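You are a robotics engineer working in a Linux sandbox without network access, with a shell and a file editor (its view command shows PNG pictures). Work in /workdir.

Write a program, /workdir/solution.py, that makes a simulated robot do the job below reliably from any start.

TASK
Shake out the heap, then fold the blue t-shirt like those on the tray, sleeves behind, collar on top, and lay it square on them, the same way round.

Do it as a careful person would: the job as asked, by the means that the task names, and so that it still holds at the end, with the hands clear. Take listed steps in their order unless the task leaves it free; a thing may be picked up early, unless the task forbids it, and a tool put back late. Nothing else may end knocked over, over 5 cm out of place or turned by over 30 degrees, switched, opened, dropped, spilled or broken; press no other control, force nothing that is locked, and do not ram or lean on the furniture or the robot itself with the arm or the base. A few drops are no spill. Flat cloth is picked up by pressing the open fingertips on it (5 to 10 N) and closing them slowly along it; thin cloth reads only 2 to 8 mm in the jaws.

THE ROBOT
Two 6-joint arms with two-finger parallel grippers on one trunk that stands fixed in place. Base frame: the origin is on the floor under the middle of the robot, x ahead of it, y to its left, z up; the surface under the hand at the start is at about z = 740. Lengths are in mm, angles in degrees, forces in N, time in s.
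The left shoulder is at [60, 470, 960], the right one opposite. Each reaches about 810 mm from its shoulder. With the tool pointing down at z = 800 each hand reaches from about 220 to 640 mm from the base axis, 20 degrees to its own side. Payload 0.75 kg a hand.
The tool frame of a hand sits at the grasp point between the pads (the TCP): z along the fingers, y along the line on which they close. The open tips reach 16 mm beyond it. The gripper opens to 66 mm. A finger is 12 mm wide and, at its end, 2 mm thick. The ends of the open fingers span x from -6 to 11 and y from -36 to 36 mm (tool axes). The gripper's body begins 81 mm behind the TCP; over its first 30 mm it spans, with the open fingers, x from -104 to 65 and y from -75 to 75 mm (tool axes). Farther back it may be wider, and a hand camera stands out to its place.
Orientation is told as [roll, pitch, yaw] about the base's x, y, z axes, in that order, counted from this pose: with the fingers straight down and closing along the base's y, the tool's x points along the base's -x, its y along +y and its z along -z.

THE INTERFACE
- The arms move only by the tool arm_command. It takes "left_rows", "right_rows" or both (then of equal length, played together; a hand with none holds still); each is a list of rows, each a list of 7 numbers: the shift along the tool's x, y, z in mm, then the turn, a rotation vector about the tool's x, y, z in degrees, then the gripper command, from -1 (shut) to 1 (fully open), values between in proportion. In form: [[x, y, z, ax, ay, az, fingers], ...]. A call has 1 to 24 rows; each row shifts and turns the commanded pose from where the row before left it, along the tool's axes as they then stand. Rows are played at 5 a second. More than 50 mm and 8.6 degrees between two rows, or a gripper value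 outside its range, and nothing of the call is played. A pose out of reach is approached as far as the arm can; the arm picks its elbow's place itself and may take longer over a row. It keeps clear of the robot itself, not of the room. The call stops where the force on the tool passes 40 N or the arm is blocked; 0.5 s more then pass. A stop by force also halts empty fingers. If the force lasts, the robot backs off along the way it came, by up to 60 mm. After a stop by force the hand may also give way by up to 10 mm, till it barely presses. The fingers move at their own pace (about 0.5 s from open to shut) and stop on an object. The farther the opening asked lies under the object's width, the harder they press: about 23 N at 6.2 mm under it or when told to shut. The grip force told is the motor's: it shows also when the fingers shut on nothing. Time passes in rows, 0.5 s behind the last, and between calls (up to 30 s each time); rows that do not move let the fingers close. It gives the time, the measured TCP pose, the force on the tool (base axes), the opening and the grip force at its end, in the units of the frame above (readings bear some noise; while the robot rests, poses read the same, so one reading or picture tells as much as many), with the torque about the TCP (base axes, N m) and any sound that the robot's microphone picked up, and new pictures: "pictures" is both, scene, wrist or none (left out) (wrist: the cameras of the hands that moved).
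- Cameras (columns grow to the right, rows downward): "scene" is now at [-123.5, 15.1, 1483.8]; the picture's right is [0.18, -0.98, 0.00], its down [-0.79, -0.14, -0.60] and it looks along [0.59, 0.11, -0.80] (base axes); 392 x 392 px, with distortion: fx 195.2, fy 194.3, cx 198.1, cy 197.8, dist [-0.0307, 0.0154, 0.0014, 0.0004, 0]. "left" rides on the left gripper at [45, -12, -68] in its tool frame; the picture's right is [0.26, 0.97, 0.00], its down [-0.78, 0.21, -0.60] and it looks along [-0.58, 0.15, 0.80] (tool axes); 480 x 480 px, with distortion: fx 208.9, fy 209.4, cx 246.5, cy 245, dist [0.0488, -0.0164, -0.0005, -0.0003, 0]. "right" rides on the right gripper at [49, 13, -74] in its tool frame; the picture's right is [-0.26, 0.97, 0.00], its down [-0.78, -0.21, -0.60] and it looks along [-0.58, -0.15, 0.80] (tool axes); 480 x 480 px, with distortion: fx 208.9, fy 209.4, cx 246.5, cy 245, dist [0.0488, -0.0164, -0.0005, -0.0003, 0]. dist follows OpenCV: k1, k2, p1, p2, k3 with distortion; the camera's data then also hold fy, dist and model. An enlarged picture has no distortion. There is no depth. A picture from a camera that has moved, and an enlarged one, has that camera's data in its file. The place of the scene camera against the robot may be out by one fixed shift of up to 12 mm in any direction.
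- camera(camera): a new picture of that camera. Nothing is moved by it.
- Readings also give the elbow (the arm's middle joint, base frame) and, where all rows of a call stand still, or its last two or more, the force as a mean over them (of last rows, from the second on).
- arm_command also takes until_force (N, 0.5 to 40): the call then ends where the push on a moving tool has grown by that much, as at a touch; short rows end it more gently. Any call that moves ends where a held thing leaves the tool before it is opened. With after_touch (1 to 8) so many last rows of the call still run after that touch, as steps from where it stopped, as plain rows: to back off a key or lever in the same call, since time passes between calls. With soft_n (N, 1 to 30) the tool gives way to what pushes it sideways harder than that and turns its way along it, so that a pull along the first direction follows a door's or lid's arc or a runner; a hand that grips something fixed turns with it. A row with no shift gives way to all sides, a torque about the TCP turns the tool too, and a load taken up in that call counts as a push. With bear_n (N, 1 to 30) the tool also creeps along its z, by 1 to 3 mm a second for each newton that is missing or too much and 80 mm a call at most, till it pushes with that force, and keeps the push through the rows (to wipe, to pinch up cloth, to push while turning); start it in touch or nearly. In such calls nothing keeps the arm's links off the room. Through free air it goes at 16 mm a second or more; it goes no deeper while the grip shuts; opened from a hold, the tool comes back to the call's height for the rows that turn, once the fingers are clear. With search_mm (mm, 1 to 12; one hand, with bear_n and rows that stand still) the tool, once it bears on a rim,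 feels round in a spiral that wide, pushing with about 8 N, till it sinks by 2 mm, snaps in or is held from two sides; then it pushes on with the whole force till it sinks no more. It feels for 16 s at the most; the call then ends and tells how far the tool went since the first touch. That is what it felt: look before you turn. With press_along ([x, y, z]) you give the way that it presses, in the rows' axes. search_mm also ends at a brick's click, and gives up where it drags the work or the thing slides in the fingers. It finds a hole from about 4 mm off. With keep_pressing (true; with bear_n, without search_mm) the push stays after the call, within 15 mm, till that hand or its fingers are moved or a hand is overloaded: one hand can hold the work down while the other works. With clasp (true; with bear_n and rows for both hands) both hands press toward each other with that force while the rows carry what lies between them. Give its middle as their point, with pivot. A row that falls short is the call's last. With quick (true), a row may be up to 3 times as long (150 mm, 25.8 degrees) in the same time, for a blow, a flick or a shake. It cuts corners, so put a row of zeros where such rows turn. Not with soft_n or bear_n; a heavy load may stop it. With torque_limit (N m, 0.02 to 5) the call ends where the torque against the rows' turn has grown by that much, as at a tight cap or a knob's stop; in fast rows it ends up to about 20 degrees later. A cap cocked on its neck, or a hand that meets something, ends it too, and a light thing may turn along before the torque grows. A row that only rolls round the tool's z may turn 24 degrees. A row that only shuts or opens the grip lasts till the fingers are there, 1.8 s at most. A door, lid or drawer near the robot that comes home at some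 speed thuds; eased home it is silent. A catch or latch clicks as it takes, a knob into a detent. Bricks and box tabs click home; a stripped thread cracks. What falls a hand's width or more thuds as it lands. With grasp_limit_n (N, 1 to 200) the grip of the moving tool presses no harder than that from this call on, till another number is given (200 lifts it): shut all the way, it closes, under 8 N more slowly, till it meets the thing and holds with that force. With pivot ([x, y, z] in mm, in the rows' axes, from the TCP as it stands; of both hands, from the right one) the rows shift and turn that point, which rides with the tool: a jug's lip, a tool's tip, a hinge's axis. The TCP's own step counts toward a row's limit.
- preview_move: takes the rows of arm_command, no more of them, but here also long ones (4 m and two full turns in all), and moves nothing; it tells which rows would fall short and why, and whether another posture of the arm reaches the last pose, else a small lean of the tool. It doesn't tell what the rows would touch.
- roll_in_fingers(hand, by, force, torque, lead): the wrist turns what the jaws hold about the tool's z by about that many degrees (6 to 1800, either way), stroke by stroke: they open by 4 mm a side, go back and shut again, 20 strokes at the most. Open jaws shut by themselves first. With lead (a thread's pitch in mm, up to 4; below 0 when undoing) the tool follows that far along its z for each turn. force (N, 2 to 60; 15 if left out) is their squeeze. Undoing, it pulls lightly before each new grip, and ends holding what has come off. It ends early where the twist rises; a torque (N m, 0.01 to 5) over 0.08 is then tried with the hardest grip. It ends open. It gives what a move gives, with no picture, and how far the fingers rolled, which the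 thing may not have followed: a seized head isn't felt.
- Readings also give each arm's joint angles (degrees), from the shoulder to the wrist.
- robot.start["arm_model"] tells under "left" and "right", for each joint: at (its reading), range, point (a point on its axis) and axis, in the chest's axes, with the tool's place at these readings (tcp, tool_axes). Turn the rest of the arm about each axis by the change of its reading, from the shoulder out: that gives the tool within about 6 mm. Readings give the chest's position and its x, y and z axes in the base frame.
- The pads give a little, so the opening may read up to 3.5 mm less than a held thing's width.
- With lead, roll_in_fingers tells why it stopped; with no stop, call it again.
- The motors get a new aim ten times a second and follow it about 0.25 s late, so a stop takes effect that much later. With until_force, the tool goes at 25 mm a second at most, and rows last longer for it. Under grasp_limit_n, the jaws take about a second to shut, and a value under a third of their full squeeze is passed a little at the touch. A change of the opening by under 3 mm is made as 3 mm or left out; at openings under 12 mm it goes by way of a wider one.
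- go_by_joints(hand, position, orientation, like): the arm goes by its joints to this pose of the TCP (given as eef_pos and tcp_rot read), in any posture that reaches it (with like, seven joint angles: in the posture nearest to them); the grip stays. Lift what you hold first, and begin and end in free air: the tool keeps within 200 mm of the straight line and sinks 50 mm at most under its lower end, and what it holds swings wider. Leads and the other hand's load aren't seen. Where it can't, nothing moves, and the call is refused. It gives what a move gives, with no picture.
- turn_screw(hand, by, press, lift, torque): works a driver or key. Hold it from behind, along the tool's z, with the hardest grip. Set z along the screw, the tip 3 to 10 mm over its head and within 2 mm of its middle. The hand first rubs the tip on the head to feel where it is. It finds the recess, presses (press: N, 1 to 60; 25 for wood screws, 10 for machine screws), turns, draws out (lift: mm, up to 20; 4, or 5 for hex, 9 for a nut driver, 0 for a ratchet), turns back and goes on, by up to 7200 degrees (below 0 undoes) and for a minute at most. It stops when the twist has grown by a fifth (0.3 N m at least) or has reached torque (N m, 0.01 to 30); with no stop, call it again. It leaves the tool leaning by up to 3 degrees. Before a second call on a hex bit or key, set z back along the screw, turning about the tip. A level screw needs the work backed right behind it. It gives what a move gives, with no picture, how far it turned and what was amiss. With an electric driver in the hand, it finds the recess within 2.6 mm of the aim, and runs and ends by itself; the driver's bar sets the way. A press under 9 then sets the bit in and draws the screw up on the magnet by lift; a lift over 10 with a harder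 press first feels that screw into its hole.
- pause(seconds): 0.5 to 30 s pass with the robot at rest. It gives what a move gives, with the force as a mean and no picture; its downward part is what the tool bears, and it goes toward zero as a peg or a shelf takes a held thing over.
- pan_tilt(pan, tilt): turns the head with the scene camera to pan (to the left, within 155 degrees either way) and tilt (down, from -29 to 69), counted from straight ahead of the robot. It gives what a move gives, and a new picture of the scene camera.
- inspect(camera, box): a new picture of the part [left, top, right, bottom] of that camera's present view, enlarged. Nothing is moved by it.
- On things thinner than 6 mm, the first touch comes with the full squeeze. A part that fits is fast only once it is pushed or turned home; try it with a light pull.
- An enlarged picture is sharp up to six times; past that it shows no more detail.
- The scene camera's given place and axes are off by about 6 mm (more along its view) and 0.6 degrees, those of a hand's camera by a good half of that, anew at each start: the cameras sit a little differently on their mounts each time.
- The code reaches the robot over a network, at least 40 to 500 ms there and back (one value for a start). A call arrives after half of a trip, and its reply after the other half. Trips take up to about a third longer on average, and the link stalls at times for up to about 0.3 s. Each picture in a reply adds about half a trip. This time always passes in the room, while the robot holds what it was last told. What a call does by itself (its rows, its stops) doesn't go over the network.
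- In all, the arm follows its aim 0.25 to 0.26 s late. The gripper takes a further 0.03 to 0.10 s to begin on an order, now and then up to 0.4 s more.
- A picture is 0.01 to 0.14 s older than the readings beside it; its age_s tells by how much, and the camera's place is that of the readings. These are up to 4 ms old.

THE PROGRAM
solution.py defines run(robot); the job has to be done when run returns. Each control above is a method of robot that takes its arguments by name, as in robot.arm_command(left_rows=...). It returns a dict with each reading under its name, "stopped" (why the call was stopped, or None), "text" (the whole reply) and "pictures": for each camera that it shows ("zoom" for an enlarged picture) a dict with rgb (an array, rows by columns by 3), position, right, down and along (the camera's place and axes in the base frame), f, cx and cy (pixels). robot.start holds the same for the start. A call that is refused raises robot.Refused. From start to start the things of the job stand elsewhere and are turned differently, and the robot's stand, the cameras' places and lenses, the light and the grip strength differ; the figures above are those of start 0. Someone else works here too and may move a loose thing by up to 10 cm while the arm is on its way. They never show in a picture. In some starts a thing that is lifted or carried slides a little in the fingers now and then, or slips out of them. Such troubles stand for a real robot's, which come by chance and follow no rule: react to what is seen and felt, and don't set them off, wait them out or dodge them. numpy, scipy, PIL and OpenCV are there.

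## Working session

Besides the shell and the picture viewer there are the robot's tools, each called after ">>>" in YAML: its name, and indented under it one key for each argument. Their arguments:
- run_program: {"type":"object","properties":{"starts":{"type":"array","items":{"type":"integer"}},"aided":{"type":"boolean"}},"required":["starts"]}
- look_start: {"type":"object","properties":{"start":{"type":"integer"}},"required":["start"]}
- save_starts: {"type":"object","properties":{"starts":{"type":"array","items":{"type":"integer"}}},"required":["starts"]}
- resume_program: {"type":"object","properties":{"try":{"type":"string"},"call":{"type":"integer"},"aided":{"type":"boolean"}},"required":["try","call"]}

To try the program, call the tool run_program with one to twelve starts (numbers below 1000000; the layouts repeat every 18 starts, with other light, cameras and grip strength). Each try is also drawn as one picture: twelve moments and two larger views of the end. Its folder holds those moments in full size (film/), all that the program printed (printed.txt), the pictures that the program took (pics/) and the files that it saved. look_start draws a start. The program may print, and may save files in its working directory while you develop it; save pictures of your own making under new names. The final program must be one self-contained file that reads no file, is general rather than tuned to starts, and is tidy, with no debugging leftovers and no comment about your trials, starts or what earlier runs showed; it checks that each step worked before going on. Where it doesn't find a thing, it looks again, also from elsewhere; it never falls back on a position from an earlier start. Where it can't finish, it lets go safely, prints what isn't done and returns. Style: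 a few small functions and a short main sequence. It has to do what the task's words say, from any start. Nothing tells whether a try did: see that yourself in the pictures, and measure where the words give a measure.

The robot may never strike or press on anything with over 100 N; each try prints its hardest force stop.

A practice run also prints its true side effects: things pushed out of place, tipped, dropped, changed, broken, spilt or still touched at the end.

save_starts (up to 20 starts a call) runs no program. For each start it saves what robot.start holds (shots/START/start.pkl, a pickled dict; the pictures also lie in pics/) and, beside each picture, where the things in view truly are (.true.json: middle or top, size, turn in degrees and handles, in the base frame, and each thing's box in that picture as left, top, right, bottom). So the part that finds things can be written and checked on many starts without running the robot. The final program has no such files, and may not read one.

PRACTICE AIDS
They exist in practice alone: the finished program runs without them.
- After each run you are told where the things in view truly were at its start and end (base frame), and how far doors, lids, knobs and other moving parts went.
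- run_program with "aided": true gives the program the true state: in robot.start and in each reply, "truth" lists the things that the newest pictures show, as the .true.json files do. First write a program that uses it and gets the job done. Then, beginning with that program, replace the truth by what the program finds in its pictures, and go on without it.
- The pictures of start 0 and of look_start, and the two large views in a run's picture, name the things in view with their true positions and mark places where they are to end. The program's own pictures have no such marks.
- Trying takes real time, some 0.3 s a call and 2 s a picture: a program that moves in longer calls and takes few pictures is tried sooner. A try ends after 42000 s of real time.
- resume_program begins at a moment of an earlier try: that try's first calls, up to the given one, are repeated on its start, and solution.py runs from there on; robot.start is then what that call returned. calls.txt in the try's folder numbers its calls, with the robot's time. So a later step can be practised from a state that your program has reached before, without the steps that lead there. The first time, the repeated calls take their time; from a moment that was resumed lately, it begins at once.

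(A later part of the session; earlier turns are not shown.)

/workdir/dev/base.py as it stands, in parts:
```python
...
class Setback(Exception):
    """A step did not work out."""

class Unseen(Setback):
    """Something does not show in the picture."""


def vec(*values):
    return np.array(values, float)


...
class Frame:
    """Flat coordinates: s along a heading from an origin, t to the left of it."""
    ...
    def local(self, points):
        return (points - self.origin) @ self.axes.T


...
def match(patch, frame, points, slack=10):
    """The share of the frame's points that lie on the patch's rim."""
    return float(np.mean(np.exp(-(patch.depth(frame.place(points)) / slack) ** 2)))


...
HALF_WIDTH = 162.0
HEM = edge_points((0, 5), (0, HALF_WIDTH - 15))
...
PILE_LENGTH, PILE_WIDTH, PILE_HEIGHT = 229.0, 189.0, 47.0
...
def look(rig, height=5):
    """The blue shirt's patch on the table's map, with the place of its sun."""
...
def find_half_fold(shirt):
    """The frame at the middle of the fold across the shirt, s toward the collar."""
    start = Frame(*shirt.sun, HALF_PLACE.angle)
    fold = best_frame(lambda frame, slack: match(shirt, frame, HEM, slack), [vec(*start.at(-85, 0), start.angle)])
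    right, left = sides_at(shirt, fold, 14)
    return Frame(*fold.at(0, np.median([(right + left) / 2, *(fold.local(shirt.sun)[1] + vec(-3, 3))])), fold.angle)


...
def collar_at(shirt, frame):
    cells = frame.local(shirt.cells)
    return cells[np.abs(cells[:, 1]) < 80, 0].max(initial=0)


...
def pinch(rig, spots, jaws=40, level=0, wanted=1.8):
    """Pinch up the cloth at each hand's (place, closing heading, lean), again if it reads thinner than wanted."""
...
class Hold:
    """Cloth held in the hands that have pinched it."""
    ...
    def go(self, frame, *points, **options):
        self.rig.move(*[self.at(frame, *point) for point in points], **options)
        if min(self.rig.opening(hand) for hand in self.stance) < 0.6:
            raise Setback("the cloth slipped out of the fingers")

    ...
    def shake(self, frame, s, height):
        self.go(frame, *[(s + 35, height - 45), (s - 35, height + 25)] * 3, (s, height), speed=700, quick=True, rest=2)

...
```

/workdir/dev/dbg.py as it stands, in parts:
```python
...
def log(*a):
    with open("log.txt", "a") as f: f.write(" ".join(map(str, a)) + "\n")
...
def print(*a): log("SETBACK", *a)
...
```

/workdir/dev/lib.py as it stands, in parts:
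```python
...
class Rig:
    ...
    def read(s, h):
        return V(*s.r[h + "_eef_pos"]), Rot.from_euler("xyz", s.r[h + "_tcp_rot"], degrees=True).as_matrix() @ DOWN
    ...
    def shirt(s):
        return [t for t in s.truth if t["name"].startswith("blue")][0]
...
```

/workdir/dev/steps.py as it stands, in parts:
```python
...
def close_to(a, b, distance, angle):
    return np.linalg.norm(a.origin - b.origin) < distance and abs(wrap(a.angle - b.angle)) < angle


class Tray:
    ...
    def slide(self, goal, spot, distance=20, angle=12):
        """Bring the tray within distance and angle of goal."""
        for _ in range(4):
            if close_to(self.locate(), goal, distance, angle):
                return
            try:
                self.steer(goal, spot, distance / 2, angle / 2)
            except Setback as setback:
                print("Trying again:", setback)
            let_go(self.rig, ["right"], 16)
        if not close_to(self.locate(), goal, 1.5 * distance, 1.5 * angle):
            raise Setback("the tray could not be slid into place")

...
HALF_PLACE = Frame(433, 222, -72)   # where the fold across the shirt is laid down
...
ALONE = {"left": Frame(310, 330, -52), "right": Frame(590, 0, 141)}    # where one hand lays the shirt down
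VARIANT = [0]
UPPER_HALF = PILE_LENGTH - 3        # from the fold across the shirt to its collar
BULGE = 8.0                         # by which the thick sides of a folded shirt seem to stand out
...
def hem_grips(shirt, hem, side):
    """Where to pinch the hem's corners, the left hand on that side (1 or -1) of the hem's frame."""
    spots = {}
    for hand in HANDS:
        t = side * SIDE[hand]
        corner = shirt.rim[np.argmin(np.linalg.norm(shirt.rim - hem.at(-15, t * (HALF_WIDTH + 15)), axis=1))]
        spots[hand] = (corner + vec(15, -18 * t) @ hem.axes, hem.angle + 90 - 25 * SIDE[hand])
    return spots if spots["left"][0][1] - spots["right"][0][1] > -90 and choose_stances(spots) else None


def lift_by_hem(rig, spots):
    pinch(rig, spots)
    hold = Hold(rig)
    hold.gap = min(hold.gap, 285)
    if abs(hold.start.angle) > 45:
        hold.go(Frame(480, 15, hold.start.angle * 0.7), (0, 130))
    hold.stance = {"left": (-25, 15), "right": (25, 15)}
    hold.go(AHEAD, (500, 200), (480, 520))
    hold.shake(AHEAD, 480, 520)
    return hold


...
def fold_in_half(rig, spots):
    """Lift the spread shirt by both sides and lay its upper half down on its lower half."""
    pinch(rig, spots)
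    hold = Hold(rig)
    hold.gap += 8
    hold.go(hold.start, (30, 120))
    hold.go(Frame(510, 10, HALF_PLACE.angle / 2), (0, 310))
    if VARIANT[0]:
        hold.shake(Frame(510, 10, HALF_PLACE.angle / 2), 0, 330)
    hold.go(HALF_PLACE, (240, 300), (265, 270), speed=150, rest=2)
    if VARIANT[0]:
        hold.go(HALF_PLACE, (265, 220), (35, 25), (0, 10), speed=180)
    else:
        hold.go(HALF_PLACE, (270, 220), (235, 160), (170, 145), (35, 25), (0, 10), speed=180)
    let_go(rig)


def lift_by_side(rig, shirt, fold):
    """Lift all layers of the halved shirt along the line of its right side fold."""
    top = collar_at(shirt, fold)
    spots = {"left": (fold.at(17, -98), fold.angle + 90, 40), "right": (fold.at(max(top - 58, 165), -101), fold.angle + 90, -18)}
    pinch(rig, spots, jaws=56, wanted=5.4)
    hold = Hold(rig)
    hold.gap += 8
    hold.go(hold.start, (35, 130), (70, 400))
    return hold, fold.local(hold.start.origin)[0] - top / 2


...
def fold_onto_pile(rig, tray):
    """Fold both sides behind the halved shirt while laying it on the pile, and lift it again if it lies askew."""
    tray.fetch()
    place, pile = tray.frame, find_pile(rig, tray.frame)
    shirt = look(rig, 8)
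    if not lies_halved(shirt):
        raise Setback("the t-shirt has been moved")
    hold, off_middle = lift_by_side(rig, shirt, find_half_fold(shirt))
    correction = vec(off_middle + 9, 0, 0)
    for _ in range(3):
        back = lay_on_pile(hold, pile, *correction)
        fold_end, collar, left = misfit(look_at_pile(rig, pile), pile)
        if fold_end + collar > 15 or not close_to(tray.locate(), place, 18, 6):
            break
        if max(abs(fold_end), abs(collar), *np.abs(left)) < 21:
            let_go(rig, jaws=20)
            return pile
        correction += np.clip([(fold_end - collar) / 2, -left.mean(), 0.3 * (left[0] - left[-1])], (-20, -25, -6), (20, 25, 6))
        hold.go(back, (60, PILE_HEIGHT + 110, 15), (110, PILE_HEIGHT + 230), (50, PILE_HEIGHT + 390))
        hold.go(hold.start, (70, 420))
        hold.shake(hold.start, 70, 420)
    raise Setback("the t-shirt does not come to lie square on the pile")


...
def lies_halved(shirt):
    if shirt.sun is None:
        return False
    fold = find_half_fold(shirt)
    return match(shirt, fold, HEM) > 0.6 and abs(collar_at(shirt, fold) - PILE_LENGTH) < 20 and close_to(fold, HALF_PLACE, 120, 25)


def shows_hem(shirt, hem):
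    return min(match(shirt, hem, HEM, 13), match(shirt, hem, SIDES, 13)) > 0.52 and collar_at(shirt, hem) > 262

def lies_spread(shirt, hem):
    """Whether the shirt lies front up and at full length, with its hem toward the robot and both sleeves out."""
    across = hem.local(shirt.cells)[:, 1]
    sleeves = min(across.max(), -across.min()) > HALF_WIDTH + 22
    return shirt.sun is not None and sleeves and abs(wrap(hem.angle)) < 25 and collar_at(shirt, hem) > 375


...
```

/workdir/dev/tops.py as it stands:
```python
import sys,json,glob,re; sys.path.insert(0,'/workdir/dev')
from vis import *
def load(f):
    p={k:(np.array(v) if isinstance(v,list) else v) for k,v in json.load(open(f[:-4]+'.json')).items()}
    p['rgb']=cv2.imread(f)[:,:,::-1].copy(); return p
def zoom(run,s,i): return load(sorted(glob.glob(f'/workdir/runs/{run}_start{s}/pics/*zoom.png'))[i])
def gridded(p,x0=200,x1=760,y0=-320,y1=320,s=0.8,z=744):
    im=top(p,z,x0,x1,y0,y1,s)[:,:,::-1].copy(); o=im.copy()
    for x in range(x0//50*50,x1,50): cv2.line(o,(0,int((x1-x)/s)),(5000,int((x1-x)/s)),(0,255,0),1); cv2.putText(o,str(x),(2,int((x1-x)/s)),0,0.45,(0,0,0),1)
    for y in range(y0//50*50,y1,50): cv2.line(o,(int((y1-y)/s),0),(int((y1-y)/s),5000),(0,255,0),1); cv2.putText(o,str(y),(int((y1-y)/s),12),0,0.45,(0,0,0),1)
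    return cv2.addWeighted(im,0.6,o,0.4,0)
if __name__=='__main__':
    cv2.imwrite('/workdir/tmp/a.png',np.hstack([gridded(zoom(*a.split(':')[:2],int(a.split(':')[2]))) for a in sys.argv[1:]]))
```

```bash
cd /workdir && sed -n '331,$p' dev/steps.py; cat dev/go.sh dev/dbg.py dev/fault.py dev/e14.py
```

```text
        if back_up and not front_up and collar_at(shirt, hem) > 375:
            return turn_over, back_up
        if (front_up or back_up) and history[-2:] != [lay_by_hem] * 2:
            return lay_by_hem, front_up or back_up
    return lay_by_corners, corner_grips(rig, shirt, min(15 * len(history), 120))


def next_step(rig, tray, history):
    """Look how the shirt lies and do what comes next. True once it lies square on the pile."""
    shirt = look(rig)
    if lies_halved(shirt):
        return lies_square(rig, fold_onto_pile(rig, tray))
    if np.all(np.abs(tray.locate().local(shirt.cells)) < (125, 100), 1).sum() > 500:
        take_off(rig, shirt, tray.frame)
    elif tray.away:
        tray.put_back()
    else:
        step, spots = choose_step(rig, shirt, history)
        history.append(step)
        step(rig, spots)
    return False


def persist(rig, step, tries):
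    """Repeat a step, each time with free hands and the head aimed, until it gives True."""
    for _ in range(tries):
        try:
            put_down(rig)
            if rig.head is None:
                calibrate(rig)
            if step():
                return True
        except (Setback, rig.robot.Refused) as setback:
            print("Trying again:", setback)
            if isinstance(setback, Unseen):
                rig.head = None
    return False


def run(robot):
    rig = Rig(robot)
    tray, history = Tray(rig), []
    if not persist(rig, lambda: next_step(rig, tray, history), 40):
        print("Not done: the blue t-shirt does not lie folded on the pile.")
    if not persist(rig, tray.put_back, 3):
        print("Not done: the tray is not back in its place.")
#!/bin/bash
cd /workdir; cat dev/base.py dev/steps.py dev/dbg.py "$@" > solution.py; python3 -c "import solution"; date

import pickle, time, sys
def log(*a):
    with open("log.txt", "a") as f: f.write(" ".join(map(str, a)) + "\n")
class Spy:
    def __init__(s, robot): globals()['SPY'] = s; s.r = robot; s.start = robot.start; s.Refused = robot.Refused; s.truth = {}; s.n = 0; s.z = 0; s.t = 0; s.keep(robot.start)
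    def keep(s, r):
        for t in r.get("truth") or []: s.truth[t["name"]] = t
    def __getattr__(s, name):
        def call(**kw):
            r = getattr(s.r, name)(**kw); s.n += 1; s.keep(r); s.t = r.get("time_s", s.t)
            if name == "inspect":
                t = s.truth.get("blue t-shirt")
                who = sys._getframe(2).f_code.co_name; o = [(x["centre"], x["yaw"]) for x in (s.truth.get("linen tray"), s.truth.get("folded white t-shirt")) if x]
                log(f"#{s.n} t={s.t} zoom{s.z} {who}", *(["own", np.round(t["own_corners"]).astype(int).tolist(), "neck", t["neck"], "open", t["lies_open"], "top", t["top_z"], "| corners", np.round(t["corners"]).astype(int).tolist(), "| tray", o] if t else [])); s.z += 1
            if name == "arm_command":
                if r["stopped"] or "out of reach" in r["text"]: log(f"#{s.n} !!", r["stopped"], [l for l in r["text"].split("\n") if "out of reach" in l])
                log(f"  .{s.n} t={s.t}", "bear" if "bear_n" in kw else "", *[f"{h[0]} {r[h+'_eef_pos']} {r[h+'_tcp_rot']} F{r[h+'_wrist_force']} J{[round(j) for j in r[h+'_joint angles'][4:]] if h+'_joint angles' in r else ''} o={r[h+'_opening']}" for h in HANDS if h + "_rows" in kw])
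            return r
        return call
def save(rig, tray=None): log("STATE", repr(dict(home=tray and tray.home.pose.tolist(), shift=rig.camera_shift.tolist(), bias={h: rig.bias[h].tolist() for h in HANDS}, wood=rig.wood.tolist())))
def restore(robot, st):
    rig = Rig(robot); rig.head = robot.camera(camera="scene")["pictures"]["scene"]
    rig.camera_shift = vec(*st["shift"]); rig.wood = vec(*st["wood"]); rig.bias = {h: vec(*st["bias"][h]) for h in HANDS}
    rig.aim = {h: (vec(320, 480 * SIDE[h], 1050), tool(0)) for h in HANDS}
    return rig
LAYOUTS = [[459.0, 52.0], [443.0, -81.0], [443.0, -104.0], [464.0, 125.0], [392.0, 70.0], [372.0, 30.0], [496.0, 59.0], [368.0, 77.0], [412.0, 107.0], [386.0, -59.0], [455.0, 83.0], [424.0, -12.0], [325.0, -31.0], [383.0, 5.0], [406.0, 88.0], [492.0, 83.0], [446.0, 97.0], [518.0, 25.0]]
def layout(rig): return int(np.argmin(np.linalg.norm(np.array(LAYOUTS) - rig.robot.truth["blue t-shirt"]["centre"][:2], axis=1)))
def brief(v):
    if isinstance(v, Frame): return "F" + str(np.round(v.pose).astype(int).tolist())
    if isinstance(v, Patch): return f"patch {v.area} sun {None if getattr(v, 'sun', None) is None else v.sun.round()}"
    if isinstance(v, dict): return str({k: np.round(np.hstack(x)).tolist() for k, x in v.items()})
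    if isinstance(v, tuple): return str(np.round(np.hstack(v)).astype(int).tolist()).replace(' ', '')
    if isinstance(v, np.number): return str(round(float(v), 1))
    if isinstance(v, np.ndarray): return str(v.round(1).tolist())
    return str(v) if isinstance(v, (bool, np.bool_, int, float, str, type(None), tuple, dict, list)) else "."
def trace():
    def wrap_(name, f, before):
        def g(*a, **k):
            if before: log("STEP", name, "after", SPY.n, *[brief(x) for x in a])
            r = f(*a, **k)
            if name == "find_hem": log("  hem", brief(r), [round(match(a[0], r, P), 2) for P in (HEM, SIDES)], round(collar_at(a[0], r)), brief(a[0]))
            elif name == "find_half_fold": log("  fold", brief(r), round(match(a[0], r, HEM), 2), round(collar_at(a[0], r)), np.round(sides_at(a[0], r, 14)), r.local(a[0].sun).round(), a[0].area)
            elif not before: log("  " + name, brief(r))
            return r
        return g
    G = globals()
    for n in ("lay_by_corners", "lay_by_hem", "fold_in_half", "fold_onto_pile", "lift_by_side", "lay_on_pile", "turn_over", "take_off"):
        if n in G: G[n] = wrap_(n, G[n], True)
    for n in ("find_hem", "find_half_fold", "find_tray", "sight", "find_pile", "misfit", "find_rim", "lies_square"):
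        if n in G: G[n] = wrap_(n, G[n], False)

def print(*a): log("SETBACK", *a)
_run, _locate = run, Tray.locate
def _loc(self):
    r = _locate(self)
    if "TRAY" not in globals(): globals()["TRAY"] = self; save(self.rig, self)
    return r
Tray.locate = _loc
def run(robot):
    t0 = time.time(); trace(); _run(Spy(robot))
    if "TRAY" in globals() and TRAY.rig.head: TRAY.rig.zoom(above(TRAY.frame.origin, 55), 200)
    log("real", time.time() - t0)
F = dict(n=0, done=False, t0=None, lay=None, k=0)
_go, _next = Hold.go, next_step
def _go2(self, *a, **k):
    _go(self, *a, **k); f = FAULTS.get(F["lay"])
    if f and len(f) == 3 and not F["done"] and any(sys._getframe(i).f_code.co_name == f[0] for i in range(1, 4)):
        F["n"] += 1
        if F["n"] == f[1]: F["done"] = True; self.rig.set_jaws([f[2]], [30]); raise Setback("FORCED")
Hold.go = _go2
def next_step(rig, tray, history):
    if F["lay"] is None:
        F["lay"] = layout(rig); F["t0"] = time.time()
        if "VARIANT" in globals(): VARIANT[0] = F["lay"] % 2
    F["k"] += 1; f = FAULTS.get(F["lay"])
    if time.time() - F["t0"] > LIMIT: look(rig); log("GIVEUP time"); return True
    r = _next(rig, tray, history)
    if r and f == ("off",) and not F["done"]: F["done"] = True; return False
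    return r
LIMIT = 2500
FAULTS = {}
```

```bash
cd /workdir && sed -n 244,292p dev/base.py; cat dev/dry.sh; cat dev/e13.py; cat dev/st.sh; cat dev/ov.py; cat dev/fin.py; ls runs | tail -20; nproc
```

```text
        return mask
    return ndimage.binary_fill_holes(labels == 1 + np.argmax(np.bincount(labels.ravel())[1:]))


def hull(mask):
    outline = cv2.convexHull(np.argwhere(mask)[:, ::-1].astype(np.int32))
    return cv2.fillConvexPoly(np.zeros(mask.shape, np.uint8), outline, 1) > 0


def from_above(picture, mask, height):
    """A mask of the picture, laid out on the table's map at that height."""
    pixels = project(picture, np.dstack([MAP, np.full(MAP_SHAPE, TABLE + height)])).astype(np.float32)
    return cv2.remap(mask.astype(np.float32), pixels[..., 0], pixels[..., 1], cv2.INTER_LINEAR) > 0.5


class Frame:
    """Flat coordinates: s along a heading from an origin, t to the left of it."""

    def __init__(self, x, y, angle):
        self.origin, self.angle, self.pose = vec(x, y), angle, vec(x, y, angle)
        self.axes = np.array([toward(angle), toward(angle + 90)])

    def at(self, s, t):
        return self.origin + vec(s, t) @ self.axes

    def place(self, points):
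        return self.origin + points @ self.axes

    def local(self, points):
        return (points - self.origin) @ self.axes.T


class Patch:
    """A region of the table's map."""

    def __init__(self, mask):
        self.cells = np.argwhere(mask) * MAP_CELL + MAP_CORNER
        self.area = len(self.cells) * MAP_CELL ** 2
        self.centre = self.cells.mean(0)
        rim = max(cv2.findContours(mask.astype(np.uint8), cv2.RETR_EXTERNAL, cv2.CHAIN_APPROX_NONE)[0], key=len)
        self.rim = rim[:, 0, ::-1] * MAP_CELL + MAP_CORNER
        inner, outer = (cv2.distanceTransform(m.astype(np.uint8), cv2.DIST_L2, 5) for m in (mask, ~mask))
        self.depths = (inner - outer) * MAP_CELL

    def depth(self, points):
        """How far inside the region the points lie; below 0 outside."""
        return ndimage.map_coordinates(self.depths, ((np.atleast_2d(points) - MAP_CORNER) / MAP_CELL).T, order=1, mode="nearest")

    def inside(self, point, radius):
#!/bin/bash
cd /workdir; dev/go.sh $1 >/dev/null; python3 dev/fake.py 013 6 2,3,4,6,6 2 2>&1 | tail -400| cut -c1-130 | sed 's/\. */ /g; s/  */ /g' | awk '{k=$1 $2; if ($1=="CLOSE"||$1=="DECK") k=$1; if ($1=="JOINT"||$1=="CLOSE"||$1=="DECK") {if(n[k]++%4==0) print} else {delete n; print}}'
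def run(robot):
    rig = Rig(Spy(robot)); trace(); calibrate(rig)
    for v in (0, 1):
        VARIANT[0] = v; fold_in_half(rig, {"left": (vec(450, 155), 0), "right": (vec(450, -135), 0)})
    for h, xy in (("left", vec(450, 150)), ("right", vec(475, -200))):
        log("--put", h); pinch(rig, {h: (xy,)}); put_down(rig)
    for c in ((0, 0, 0), (0, 25, 6)):
        fold = HALF_PLACE; pinch(rig, {"left": (fold.at(17, -98), fold.angle + 90, 40), "right": (fold.at(165, -101), fold.angle + 90, -18)}, jaws=56); log(rig.stance)
        hold = Hold(rig); hold.gap += 8; hold.go(hold.start, (35, 130), (70, 400)); back = lay_on_pile(hold, TRAY_PLACE, *c)
        hold.go(back, (60, PILE_HEIGHT + 110, 15), (110, PILE_HEIGHT + 230), (50, PILE_HEIGHT + 390)); hold.go(hold.start, (70, 420)); hold.shake(hold.start, 70, 420); let_go(rig)
#!/bin/bash
python3 - $1 <<'PY'
import sys,re,glob,itertools
for d in sorted(glob.glob(f'/workdir/runs/{sys.argv[1]}_start*'),key=lambda d:int(re.findall(r'start(\d+)',d)[0])):
    ev=[]
    for l in open(d+'/log.txt'):
        w=l.split()
        if l.startswith('STEP') and w[1]!='lay_on_pile': ev.append((re.sub('lay_by_|fold_in_|fold_onto_|_by_side|lay_','',w[1]),w[3]))
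        elif l.startswith(('SETBACK','GIVEUP','  misfit')): ev.append(('['+re.sub(r'SETBACK|Trying again:|misfit|a move was cut short|; the commanded.*|stopped in|the |[\[\]]','',l).strip()[:44]+']',''))
    out=[]
    for k,g in itertools.groupby(ev,key=lambda e:e[0]):
        g=list(g); out.append(k+('@'+g[0][1] if g[0][1] else '')+(f'x{len(g)}' if len(g)>1 else ''))
    print(d.split('start')[1]+':',' '.join(out)[:420])
PY
"""ov.py run starts size who[,who..] [maxn] -> rows = starts, cols = zooms taken by these callers"""
import sys,cv2,numpy as np,glob,re
run,size=sys.argv[1],int(sys.argv[3]); who=sys.argv[4].split(','); rows=[]
sl=eval('slice('+sys.argv[5]+')') if len(sys.argv)>5 else slice(None)
for s in sys.argv[2].split(','):
    d=f'runs/{run}_start{s}' if ':' not in s else 'runs/%s_start%s'%tuple(s.split(':'))
    fs=sorted(glob.glob(d+'/pics/*zoom.png'),key=lambda f:(len(f),f)); row=[]
    Z=re.findall(r'zoom(\d+) (\S+)(?:.*? open (\S+))?',open(d+'/log.txt').read()); off=max(0,len(fs)-len(Z))
    for i,w,o in Z:
        if w in who and int(i)+off<len(fs):
            im=cv2.resize(cv2.imread(fs[int(i)+off]),(size,size),interpolation=cv2.INTER_AREA); cv2.putText(im,f'{s}:{i} {o}',(4,16),0,0.5,(0,255,255),1); row.append(im)
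    if row[sl]: rows.append(row[sl])
n=max(map(len,rows)); rows=[np.hstack(r+[r[0]*0]*(n-len(r))) for r in rows]
per=int(sys.argv[6]) if len(sys.argv)>6 else 1
while len(rows)%per: rows.append(rows[0]*0)
cv2.imwrite('tmp/a.png',np.vstack([np.hstack(rows[i:i+per]) for i in range(0,len(rows),per)]))
"""fin.py run starts [who] [k]: top view of k-th zoom by who in the true pile frame + truth numbers"""
import sys; sys.path.insert(0,'/workdir/dev')
from base import *
from tops import load
import re,glob
run=sys.argv[1]; who=sys.argv[3] if len(sys.argv)>3 else 'run'; k=int(sys.argv[4]) if len(sys.argv)>4 else 0; ims=[]
for s in sys.argv[2].split(','):
    d=f'runs/{run}_start{s}' if ':' not in s else 'runs/%s_start%s'%tuple(s.split(':'))
    L=open(d+'/log.txt').read(); st=eval(re.search("STATE (.*)",L).group(1)); fs=sorted(glob.glob(d+'/pics/*zoom.png'),key=lambda f:(len(f),f))
    Z=[l for l in L.split('\n') if re.search(r'zoom\d+ ',l)]; off=max(0,len(fs)-len(Z)); Z=[l for l in Z if re.search(r'zoom\d+ '+who,l)]
    if not -len(Z)<=k<len(Z): continue
    l=Z[k]; i=int(re.search(r'zoom(\d+)',l).group(1)); p=load(fs[i+off]); p['position']=p['position']-st['shift']
    T=eval(l.split('| tray')[1]); f=Frame(*T[1][0][:2],T[1][1]+90); C=np.array(eval(l.split('| corners')[1].split('|')[0])); O=np.array(eval(l.split('own')[1].split('neck')[0])); N=np.array(eval(l.split('neck')[1].split('open')[0]))
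    loc=lambda P: np.c_[f.local(P[:,:2]),P[:,2]-787].round().astype(int).tolist()
    print(s,'corners',sorted(loc(C)),'own',loc(O),'neck',loc(N[None])[0],'top',float(l.split('top')[1].split('|')[0])-787, 'open',l.split('open')[1].split()[0])
    m=re.findall(r"tray \[\((\[.*?\]).*\n  find_tray F(.*)",L[:L.index(l)]); e=(np.array(eval(m[-1][1]))[:2]-eval(m[-1][0])[:2]) if m else 0
    S,Tt=np.meshgrid(np.arange(165,-165,-1.),np.arange(150,-150,-1.),indexing='ij'); px=project(p,np.dstack([f.place(np.dstack([S,Tt]))+e,S*0+799])).astype(np.float32)
    im=cv2.remap(p['rgb'][:,:,::-1].copy(),px[...,0],px[...,1],cv2.INTER_LINEAR); cv2.rectangle(im,(150-94,165-114),(150+94,165+114),(0,0,255),1)
    for a,b,_ in loc(C): cv2.circle(im,(150-b,165-a),3,(0,255,0),1)
    cv2.putText(im,s,(4,16),0,0.6,(0,255,255),2); ims.append(im)
n=min(6,len(ims))
while len(ims)%n: ims.append(ims[0]*0)
cv2.imwrite('tmp/a.png',np.vstack([np.hstack(ims[i:i+n]) for i in range(0,len(ims),n)]))
019_start8
019_start9
020_start3
021_start3
022_start3
023_start3
024_start3
025_start3
026_start0
026_start1
026_start11
026_start12
026_start13
026_start14
026_start15
026_start16
026_start2
026_start4
026_start7
026_start9
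2
```

```bash
cd /workdir && ls runs/026_start1 runs/026_start1/film; cat runs/026_start1/printed.txt | head; tail -3 runs/026_start1/log.txt | cut -c1-600; grep -h "  fold\|  hem" runs/026_start*/log.txt | awk '{print}' | cut -c1-110 | grep -v "sun None" | head -70
```

```text
runs/026_start1:
calls.txt
film
film.png
log.txt
pics
printed.txt
solution.py

runs/026_start1/film:
00_0s.png
01_14s.png
02_38s.png
03_48s.png
04_68s.png
05_88s.png
06_109s.png
07_130s.png
08_156s.png
09_175s.png
10_210s.png
11_239s.png
  find_tray F[460, -553, 15]
#127 t=236.9 zoom34 run own [[510, -492, 788], [498, -551, 802], [481, -521, 795], [382, -566, 794]] neck [529.0, -494.0, 793.0] open 0.3 top 823.0 | corners [[300, -502, 810], [376, -665, 805], [566, -603, 800], [505, -436, 798]] | tray [([450.0, -540.0, 746.0], -74.0), ([445.0, -546.0, 776.0], -73.0)]
real 2569.047024488449
  fold F[501, 170, -82] 0.67 415 [-246.  112.] [179.   3.] 129560.0
  hem F[264, -5, 2] [0.97, 0.48] 406 patch 129560.0 sun [530.  -7.]
  fold F[515, 179, -86] 0.59 387 [-261.   76.] [134.   3.] 123296.0
  hem F[265, 23, 4] [0.95, 0.48] 409 patch 123296.0 sun [528.  46.]
  fold F[493, 151, -99] 0.59 358 [-193.  113.] [125.   3.] 124564.0
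  hem F[419, -194, 84] [0.69, 0.5] 370 patch 124564.0 sun [477.  27.]
  fold F[375, 166, -64] 0.57 377 [-150.  150.] [195.   1.] 106508.0
  hem F[364, 160, -64] [0.54, 0.74] 376 patch 106508.0 sun [460.  -9.]
  fold F[472, 211, -69] 0.44 439 [-220.  121.] [201.   3.] 136172.0
  hem F[271, 20, -2] [0.96, 0.54] 416 patch 136172.0 sun [548.  26.]
  fold F[443, 230, -74] 0.97 222 [-161.  161.] [77.  0.] 74308.0
  fold F[440, 229, -74] 0.97 220 [-160.  160.] [77.  1.] 73648.0
  fold F[440, 229, -74] 0.97 220 [-160.  160.] [77.  1.] 73648.0
  fold F[453, 205, -71] 0.45 453 [-217.  137.] [206.   3.] 141204.0
  hem F[251, 22, -2] [0.96, 0.69] 417 patch 141204.0 sun [523.  12.]
  fold F[433, 232, -76] 0.97 234 [-172.  172.] [81. -3.] 81932.0
  fold F[430, 231, -75] 0.97 234 [-171.  171.] [81. -2.] 81252.0
  fold F[430, 231, -75] 0.97 234 [-171.  171.] [81. -2.] 81252.0
  fold F[429, 210, -66] 0.51 452 [-203.  137.] [204.   3.] 136916.0
  hem F[254, 15, 1] [0.92, 0.79] 407 patch 136916.0 sun [516.  25.]
  fold F[432, 233, -73] 0.96 231 [-170.  170.] [78. -1.] 79160.0
  fold F[431, 232, -73] 0.96 229 [-169.  169.] [77. -1.] 78508.0
  fold F[431, 232, -73] 0.96 229 [-169.  169.] [77. -1.] 78508.0
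  fold F[445, 214, -67] 0.41 444 [-196.  129.] [199.   3.] 132604.0
  hem F[273, 17, 0] [0.93, 0.68] 395 patch 132604.0 sun [525.  31.]
  fold F[437, 224, -74] 0.96 222 [-164.  161.] [74.  3.] 74388.0
  fold F[434, 224, -74] 0.97 221 [-164.  159.] [74.  3.] 73820.0
  fold F[434, 224, -74] 0.97 221 [-164.  159.] [74.  3.] 73820.0
  fold F[475, 199, -73] 0.46 426 [-216.  117.] [196.   3.] 131572.0
  hem F[273, 8, 0] [0.96, 0.65] 403 patch 131572.0 sun [535.  13.]
  fold F[445, 224, -72] 0.95 222 [-162.  160.] [78.  3.] 72804.0
  fold F[443, 222, -71] 0.94 220 [-161.  161.] [77.  2.] 72300.0
  fold F[443, 222, -71] 0.94 220 [-161.  161.] [77.  2.] 72300.0
  fold F[452, 217, -70] 0.43 451 [-213.  129.] [202.   3.] 139784.0
  hem F[262, 16, 2] [0.98, 0.94] 408 patch 139784.0 sun [526.  29.]
  fold F[439, 230, -70] 0.97 226 [-170.  163.] [76.  3.] 79708.0
  fold F[437, 229, -70] 0.96 225 [-170.  163.] [76.  3.] 79076.0
  fold F[437, 229, -70] 0.96 225 [-170.  163.] [76.  3.] 79076.0
  fold F[515, 184, -87] 0.49 410 [-254.  103.] [160.   3.] 136044.0
  hem F[268, 15, 2] [0.95, 0.87] 403 patch 136044.0 sun [525.  24.]
  fold F[440, 225, -70] 0.98 227 [-168.  168.] [77.  1.] 79112.0
  fold F[439, 224, -70] 0.98 227 [-167.  167.] [77.  0.] 78584.0
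  fold F[439, 224, -70] 0.98 227 [-167.  167.] [77.  0.] 78584.0
  fold F[459, 210, -74] 0.37 447 [-212.  106.] [197.   3.] 132796.0
  hem F[265, 12, 1] [0.98, 0.83] 392 patch 132796.0 sun [515.  21.]
  fold F[432, 228, -72] 0.95 229 [-166.  166.] [82. -1.] 77968.0
  fold F[429, 227, -72] 0.96 228 [-165.  165.] [82. -0.] 77396.0
  fold F[429, 227, -72] 0.96 228 [-165.  165.] [82. -0.] 77396.0
  fold F[538, 173, -92] 0.47 393 [-270.  106.] [156.   3.] 139724.0
  hem F[268, 16, 1] [0.94, 0.91] 412 patch 139724.0 sun [537.  17.]
  fold F[435, 230, -72] 0.94 230 [-164.  165.] [82. -3.] 79908.0
  fold F[432, 230, -72] 0.94 227 [-163.  164.] [82. -3.] 79280.0
  fold F[432, 230, -72] 0.94 227 [-163.  164.] [82. -3.] 79280.0
  fold F[468, 208, -72] 0.47 454 [-219.  117.] [203.   3.] 140168.0
  hem F[267, 9, 1] [0.98, 0.94] 410 patch 140168.0 sun [534.  15.]
  fold F[430, 226, -72] 0.95 229 [-164.  164.] [79.  2.] 80348.0
  fold F[428, 225, -72] 0.95 227 [-164.  164.] [78.  2.] 79628.0
  fold F[428, 225, -72] 0.95 227 [-164.  164.] [78.  2.] 79628.0
  fold F[507, 183, -87] 0.48 419 [-255.  110.] [164.   3.] 143392.0
  hem F[256, 10, 1] [0.94, 0.94] 411 patch 143392.0 sun [520.  19.]
  fold F[425, 224, -72] 0.98 223 [-168.  168.] [76.  0.] 79296.0
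  fold F[423, 223, -71] 0.98 223 [-168.  168.] [77. -0.] 78716.0
  fold F[423, 223, -71] 0.98 223 [-168.  168.] [77. -0.] 78716.0
```

```bash
cd /workdir && cat dev/half.py; rm -f tmp/a.png; python3 dev/half.py 026 1,2,4,7,9,11,12,13,14,15,16 | cut -c1-200
```

```text
"""half.py run starts: the halved shirt before lift_by_side, in the fold's frame"""
import sys; sys.path.insert(0,'/workdir/dev')
from base import *
from tops import load
import re,glob
run=sys.argv[1]; ims=[]
for s in sys.argv[2].split(','):
    d=f'runs/{run}_start{s}'; L=open(d+'/log.txt').read(); st=eval(re.search("STATE (.*)",L).group(1)); fs=sorted(glob.glob(d+'/pics/*zoom.png'),key=lambda f:(len(f),f))
    off=0
    for m in re.finditer('STEP lift_by_side.*F(.*)',L):
        l=[x for x in L[:m.start()].split('\n') if re.search(r'zoom\d+ look',x)][-1]; f=Frame(*eval(m.group(1)))
        p=load(fs[int(re.search(r'zoom(\d+)',l).group(1))+off]); p['position']=p['position']-st['shift']
        O=np.array(eval(l.split('own')[1].split('neck')[0])); N=np.array(eval(l.split('neck')[1].split('open')[0]))
        after=[x for x in L[m.end():].split('\n') if x.startswith('  .')]
        P=[eval(x) for x in re.findall(r'[lr] (\[.*?\] \[.*?\])',after[3].replace('] [','], ['))] if 0 else [np.array(eval(a))+16*(Rotation.from_euler('xyz',eval(b),degrees=True).as_matrix()@FINGERS_DOWN)[:,2] for a,b in re.findall(r' [lr] (\[.*?\]) (\[.*?\])',after[3])]
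        print(s,re.findall(r'  fold (.*)',L[:m.start()])[-1],'own',f.local(O[:,:2]).round().astype(int).tolist(),'neck',f.local(N[:2]).round(),'tips',f.local(np.array(P)[:,:2]).round().astype(int).tolist(),[re.findall(r'o=(\S+)',x) for x in (after[3],after[4])])
        S,Tt=np.meshgrid(np.arange(290,-50,-1.25),np.arange(280,-280,-1.25),indexing='ij'); px=project(p,np.dstack([f.place(np.dstack([S,Tt])),S*0+748])).astype(np.float32)
        im=cv2.remap(p['rgb'][:,:,::-1].copy(),px[...,0],px[...,1],cv2.INTER_LINEAR)
        for Q,c in ((O,(0,255,0)),(np.array(P),(0,0,255))):
            for a,b in f.local(Q[:,:2]): cv2.circle(im,(int((280-b)/1.25),int((290-a)/1.25)),3,c,1)
        cv2.putText(im,s,(4,16),0,0.6,(0,255,255),2); ims.append(im)
n=min(4,len(ims))
while len(ims)%n: ims.append(ims[0]*0)
cv2.imwrite('tmp/a.png',np.vstack([np.hstack(ims[i:i+n]) for i in range(0,len(ims),n)]))
1 F[440, 229, -74] 0.97 220 [-160.  160.] [77.  1.] 73648.0 own [[199, 125], [169, -182], [125, -188], [72, 155]] neck [203.  11.] tips [[19, -95], [158, -103]] [['7.7', '6.6'], ['7.0', '6.3']]
2 F[429, 227, -72] 0.96 228 [-165.  165.] [82. -0.] 77396.0 own [[194, 161], [185, -140], [102, -185], [119, 219]] neck [219.  -9.] tips [[17, -93], [170, -101]] [['4.8', '7.5'], ['55.0']]
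4 F[432, 230, -72] 0.94 227 [-163.  164.] [82. -3.] 79280.0 own [[197, 157], [182, -141], [95, -189], [126, 198]] neck [218. -18.] tips [[19, -98], [165, -102]] [['6.3', '6.6'], ['6.0', '6.3']]
7 F[428, 225, -72] 0.95 227 [-164.  164.] [78.  2.] 79628.0 own [[210, 146], [182, -152], [103, -181], [103, 211]] neck [216.  -3.] tips [[21, -97], [166, -97]] [['6.7', '6.7'], ['6.6', '6.6']]
9 F[423, 223, -71] 0.98 223 [-168.  168.] [77. -0.] 78716.0 own [[167, 153], [186, -138], [100, -159], [128, 178]] neck [212. -13.] tips [[20, -101], [164, -102]] [['6.1', '7.9'], ['5.0', '7.8']]
11 F[430, 231, -75] 0.97 234 [-171.  171.] [81. -2.] 81252.0 own [[200, 147], [182, -136], [104, -163], [109, 211]] neck [220.  -7.] tips [[21, -97], [176, -101]] [['5.0', '7.3'], ['55.4']]
12 F[431, 232, -73] 0.96 229 [-169.  169.] [77. -1.] 78508.0 own [[209, 149], [186, -146], [135, -185], [110, 192]] neck [216.  -5.] tips [[18, -98], [169, -101]] [['4.5', '7.2'], ['54.9']]
13 F[434, 224, -74] 0.97 221 [-164.  159.] [74.  3.] 73820.0 own [[158, 128], [158, -145], [89, -166], [96, 169]] neck [206.   4.] tips [[15, -96], [161, -106]] [['6.7', '7.4'], ['6.7', '7.0']]
14 F[443, 222, -71] 0.94 220 [-161.  161.] [77.  2.] 72300.0 own [[150, 149], [137, -151], [95, -178], [98, 184]] neck [207. -16.] tips [[15, -97], [166, -99]] [['6.8', '6.8'], ['6.8', '6.5']]
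15 F[437, 229, -70] 0.96 225 [-170.  163.] [76.  3.] 79076.0 own [[208, 149], [193, -148], [94, -171], [106, 194]] neck [218.  -4.] tips [[20, -101], [162, -104]] [['7.5', '7.8'], ['7.5', '7.5']]
16 F[439, 224, -70] 0.98 227 [-167.  167.] [77.  0.] 78584.0 own [[203, 146], [169, -143], [107, -222], [121, 188]] neck [218.  -7.] tips [[16, -96], [168, -103]] [['4.8', '7.2'], ['55.2']]
```

View /workdir/tmp/a.png

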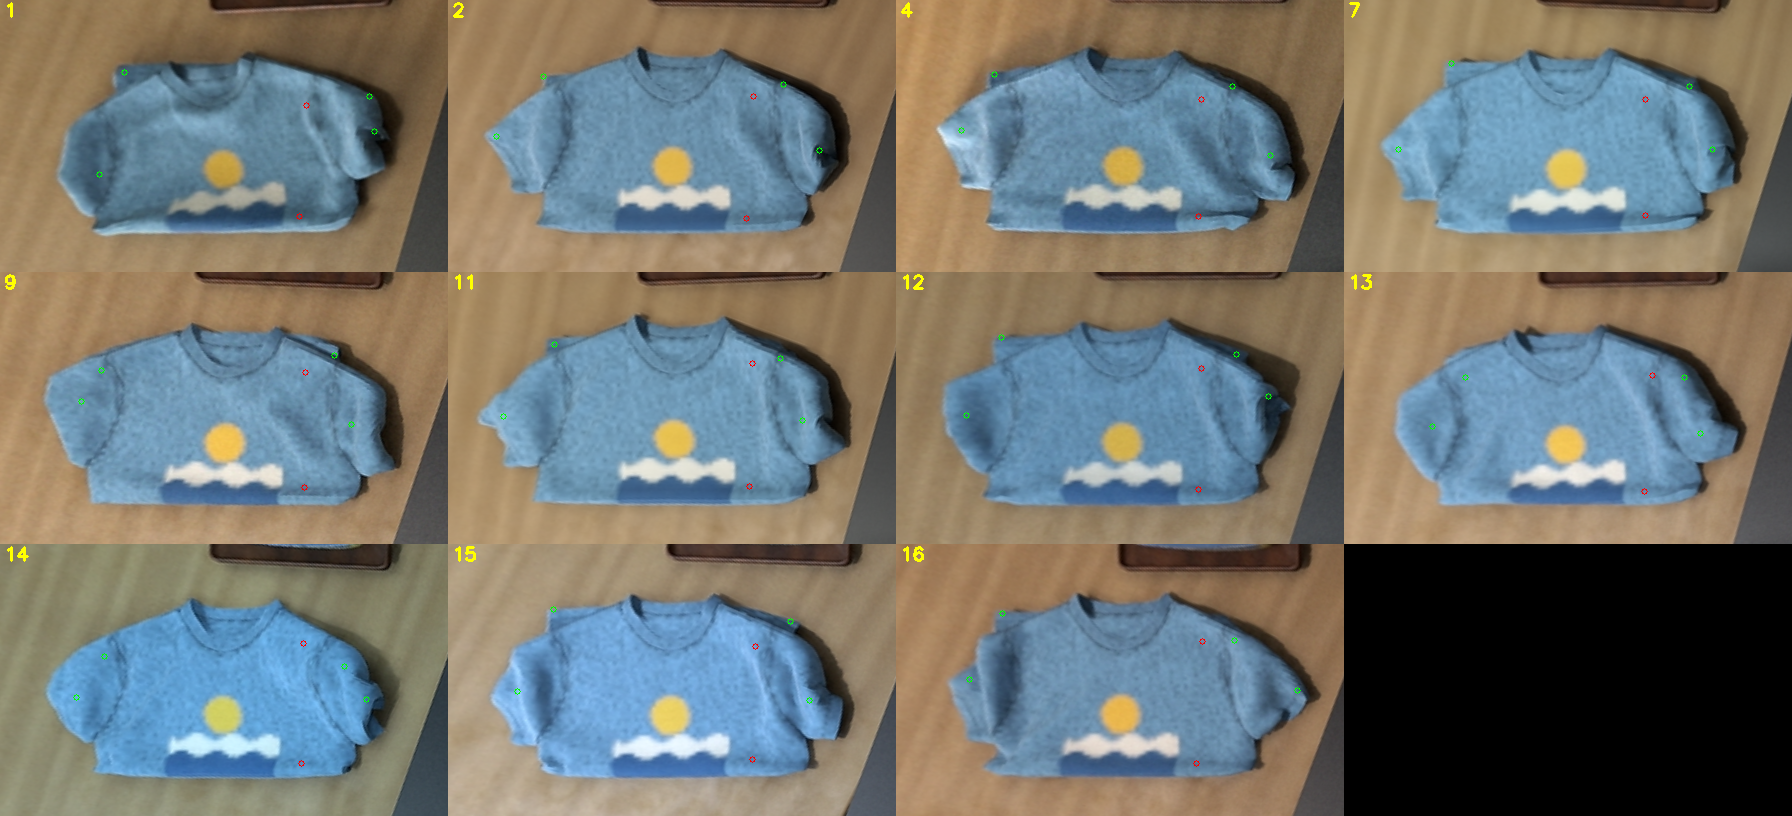

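```bash
cd /workdir && python3 - <<'EOF'
def sub(f, pairs):
    s=open(f).read()
    for a,b in pairs:
        assert s.count(a)==1,(a,s.count(a))
        s=s.replace(a,b)
    open(f,'w').write(s)
sub('dev/base.py',[('''class Unseen(Setback):
    """Something does not show in the picture."""
''','''class Unseen(Setback):
    """Something does not show in the picture."""


class Stuck(Setback):
    """A step has failed so often that it is given up."""
''')])
sub('dev/steps.py',[
('VARIANT = [0]\n',''),
('UPPER_HALF = PILE_LENGTH - 3 ','UPPER_HALF = PILE_LENGTH + 2 '),
('max(top - 58, 165)','max(top - 62, 165)'),
('vec(15, -18 * t)','vec(15, -12 * t)'),
('''    pinch(rig, spots)
    hold = Hold(rig)
    hold.gap = min(hold.gap, 285)''','''    pinch(rig, spots, jaws=46)
    hold = Hold(rig)
    hold.gap = min(hold.gap, 293)'''),
('''    hold.go(Frame(510, 10, HALF_PLACE.angle / 2), (0, 310))
    if VARIANT[0]:
        hold.shake(Frame(510, 10, HALF_PLACE.angle / 2), 0, 330)
''','''    midway = Frame(510, 10, HALF_PLACE.angle / 2)
    hold.go(midway, (0, 310))
    hold.shake(midway, 0, 330)
'''),
('''    if VARIANT[0]:
        hold.go(HALF_PLACE, (265, 220), (35, 25), (0, 10), speed=180)
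    else:
        hold.go(HALF_PLACE, (270, 220), (235, 160), (170, 145), (35, 25), (0, 10), speed=180)
''','''    hold.go(HALF_PLACE, (265, 220), (35, 25), (0, 10), speed=180)
'''),
('correction = vec(off_middle + 9, 0, 0)','correction = vec(off_middle + 9, 4, 0)'),
('''    fold = find_half_fold(shirt)
    return match(shirt, fold, HEM) > 0.6 and abs(collar_at(shirt, fold) - PILE_LENGTH) < 20 and close_to(fold, HALF_PLACE, 120, 25)
''','''    fold = find_half_fold(shirt)
    across = fold.local(shirt.cells)[:, 1]
    sleeves_out = min(across.max(), -across.min()) > HALF_WIDTH + 13
    right_length = abs(collar_at(shirt, fold) - UPPER_HALF) < 20
    return sleeves_out and right_length and match(shirt, fold, HEM) > 0.6 and close_to(fold, HALF_PLACE, 120, 25)
'''),
('''    """Whether the shirt lies front up and at full length, with its hem toward the robot and both sleeves out."""
    across = hem.local(shirt.cells)[:, 1]
    sleeves = min(across.max(), -across.min()) > HALF_WIDTH + 22
    return shirt.sun is not None and sleeves and abs''','''    """Whether the shirt lies open and front up, with its hem toward the robot."""
    return shirt.sun is not None and shirt.area > 120000 and abs'''),
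('raise Setback("the tray could not be slid into place")','raise Stuck("the tray could not be slid into place")'),
('''        except (Setback, rig.robot.Refused) as setback:
''','''        except Stuck as stuck:
            print("Giving up:", stuck)
            break
        except (Setback, rig.robot.Refused) as setback:
'''),
])
EOF
cat > dev/sub.py <<'EOF'
def sub(f, pairs):
    s=open(f).read()
    for a,b in pairs:
        assert s.count(a)==1,(a,s.count(a))
        s=s.replace(a,b)
    open(f,'w').write(s)
EOF
grep -n "HALF_FOLD" dev/base.py dev/steps.py; grep -h "  hem" runs/026_start0/log.txt | cut -c1-120; bash dev/st.sh 026 | head -1
cat > dev/limit.py <<'EOF'

_next, T0 = next_step, time.time()
def next_step(rig, tray, history):
    if time.time() - T0 > 4500: look(rig); log("GIVEUP time"); return True
    return _next(rig, tray, history)
EOF
dev/go.sh dev/limit.py
```

```text
dev/base.py:338:HALF_FOLD = np.vstack([HEM, edge_points((8, HALF_WIDTH), (20, HALF_WIDTH))])
  hem F[520, 137, -111] [0.53, 0.0] 211 patch 36392.0 sun None
  hem F[598, 6, -179] [0.91, 0.96] 306 patch 105300.0 sun None
  hem F[264, -5, 2] [0.97, 0.48] 406 patch 129560.0 sun [530.  -7.]
  hem F[265, 23, 4] [0.95, 0.48] 409 patch 123296.0 sun [528.  46.]
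  hem F[419, -194, 84] [0.69, 0.5] 370 patch 124564.0 sun [477.  27.]
  hem F[364, 160, -64] [0.54, 0.74] 376 patch 106508.0 sun [460.  -9.]
0: corners@7 hem@28x2 corners@54 hem@69x2 [GIVEUP time]
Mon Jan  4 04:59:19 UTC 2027
```

```bash
cd /workdir && sed -i '/^HALF_FOLD = /d' dev/base.py && dev/go.sh dev/limit.py
```

```text
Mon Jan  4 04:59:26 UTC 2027
```

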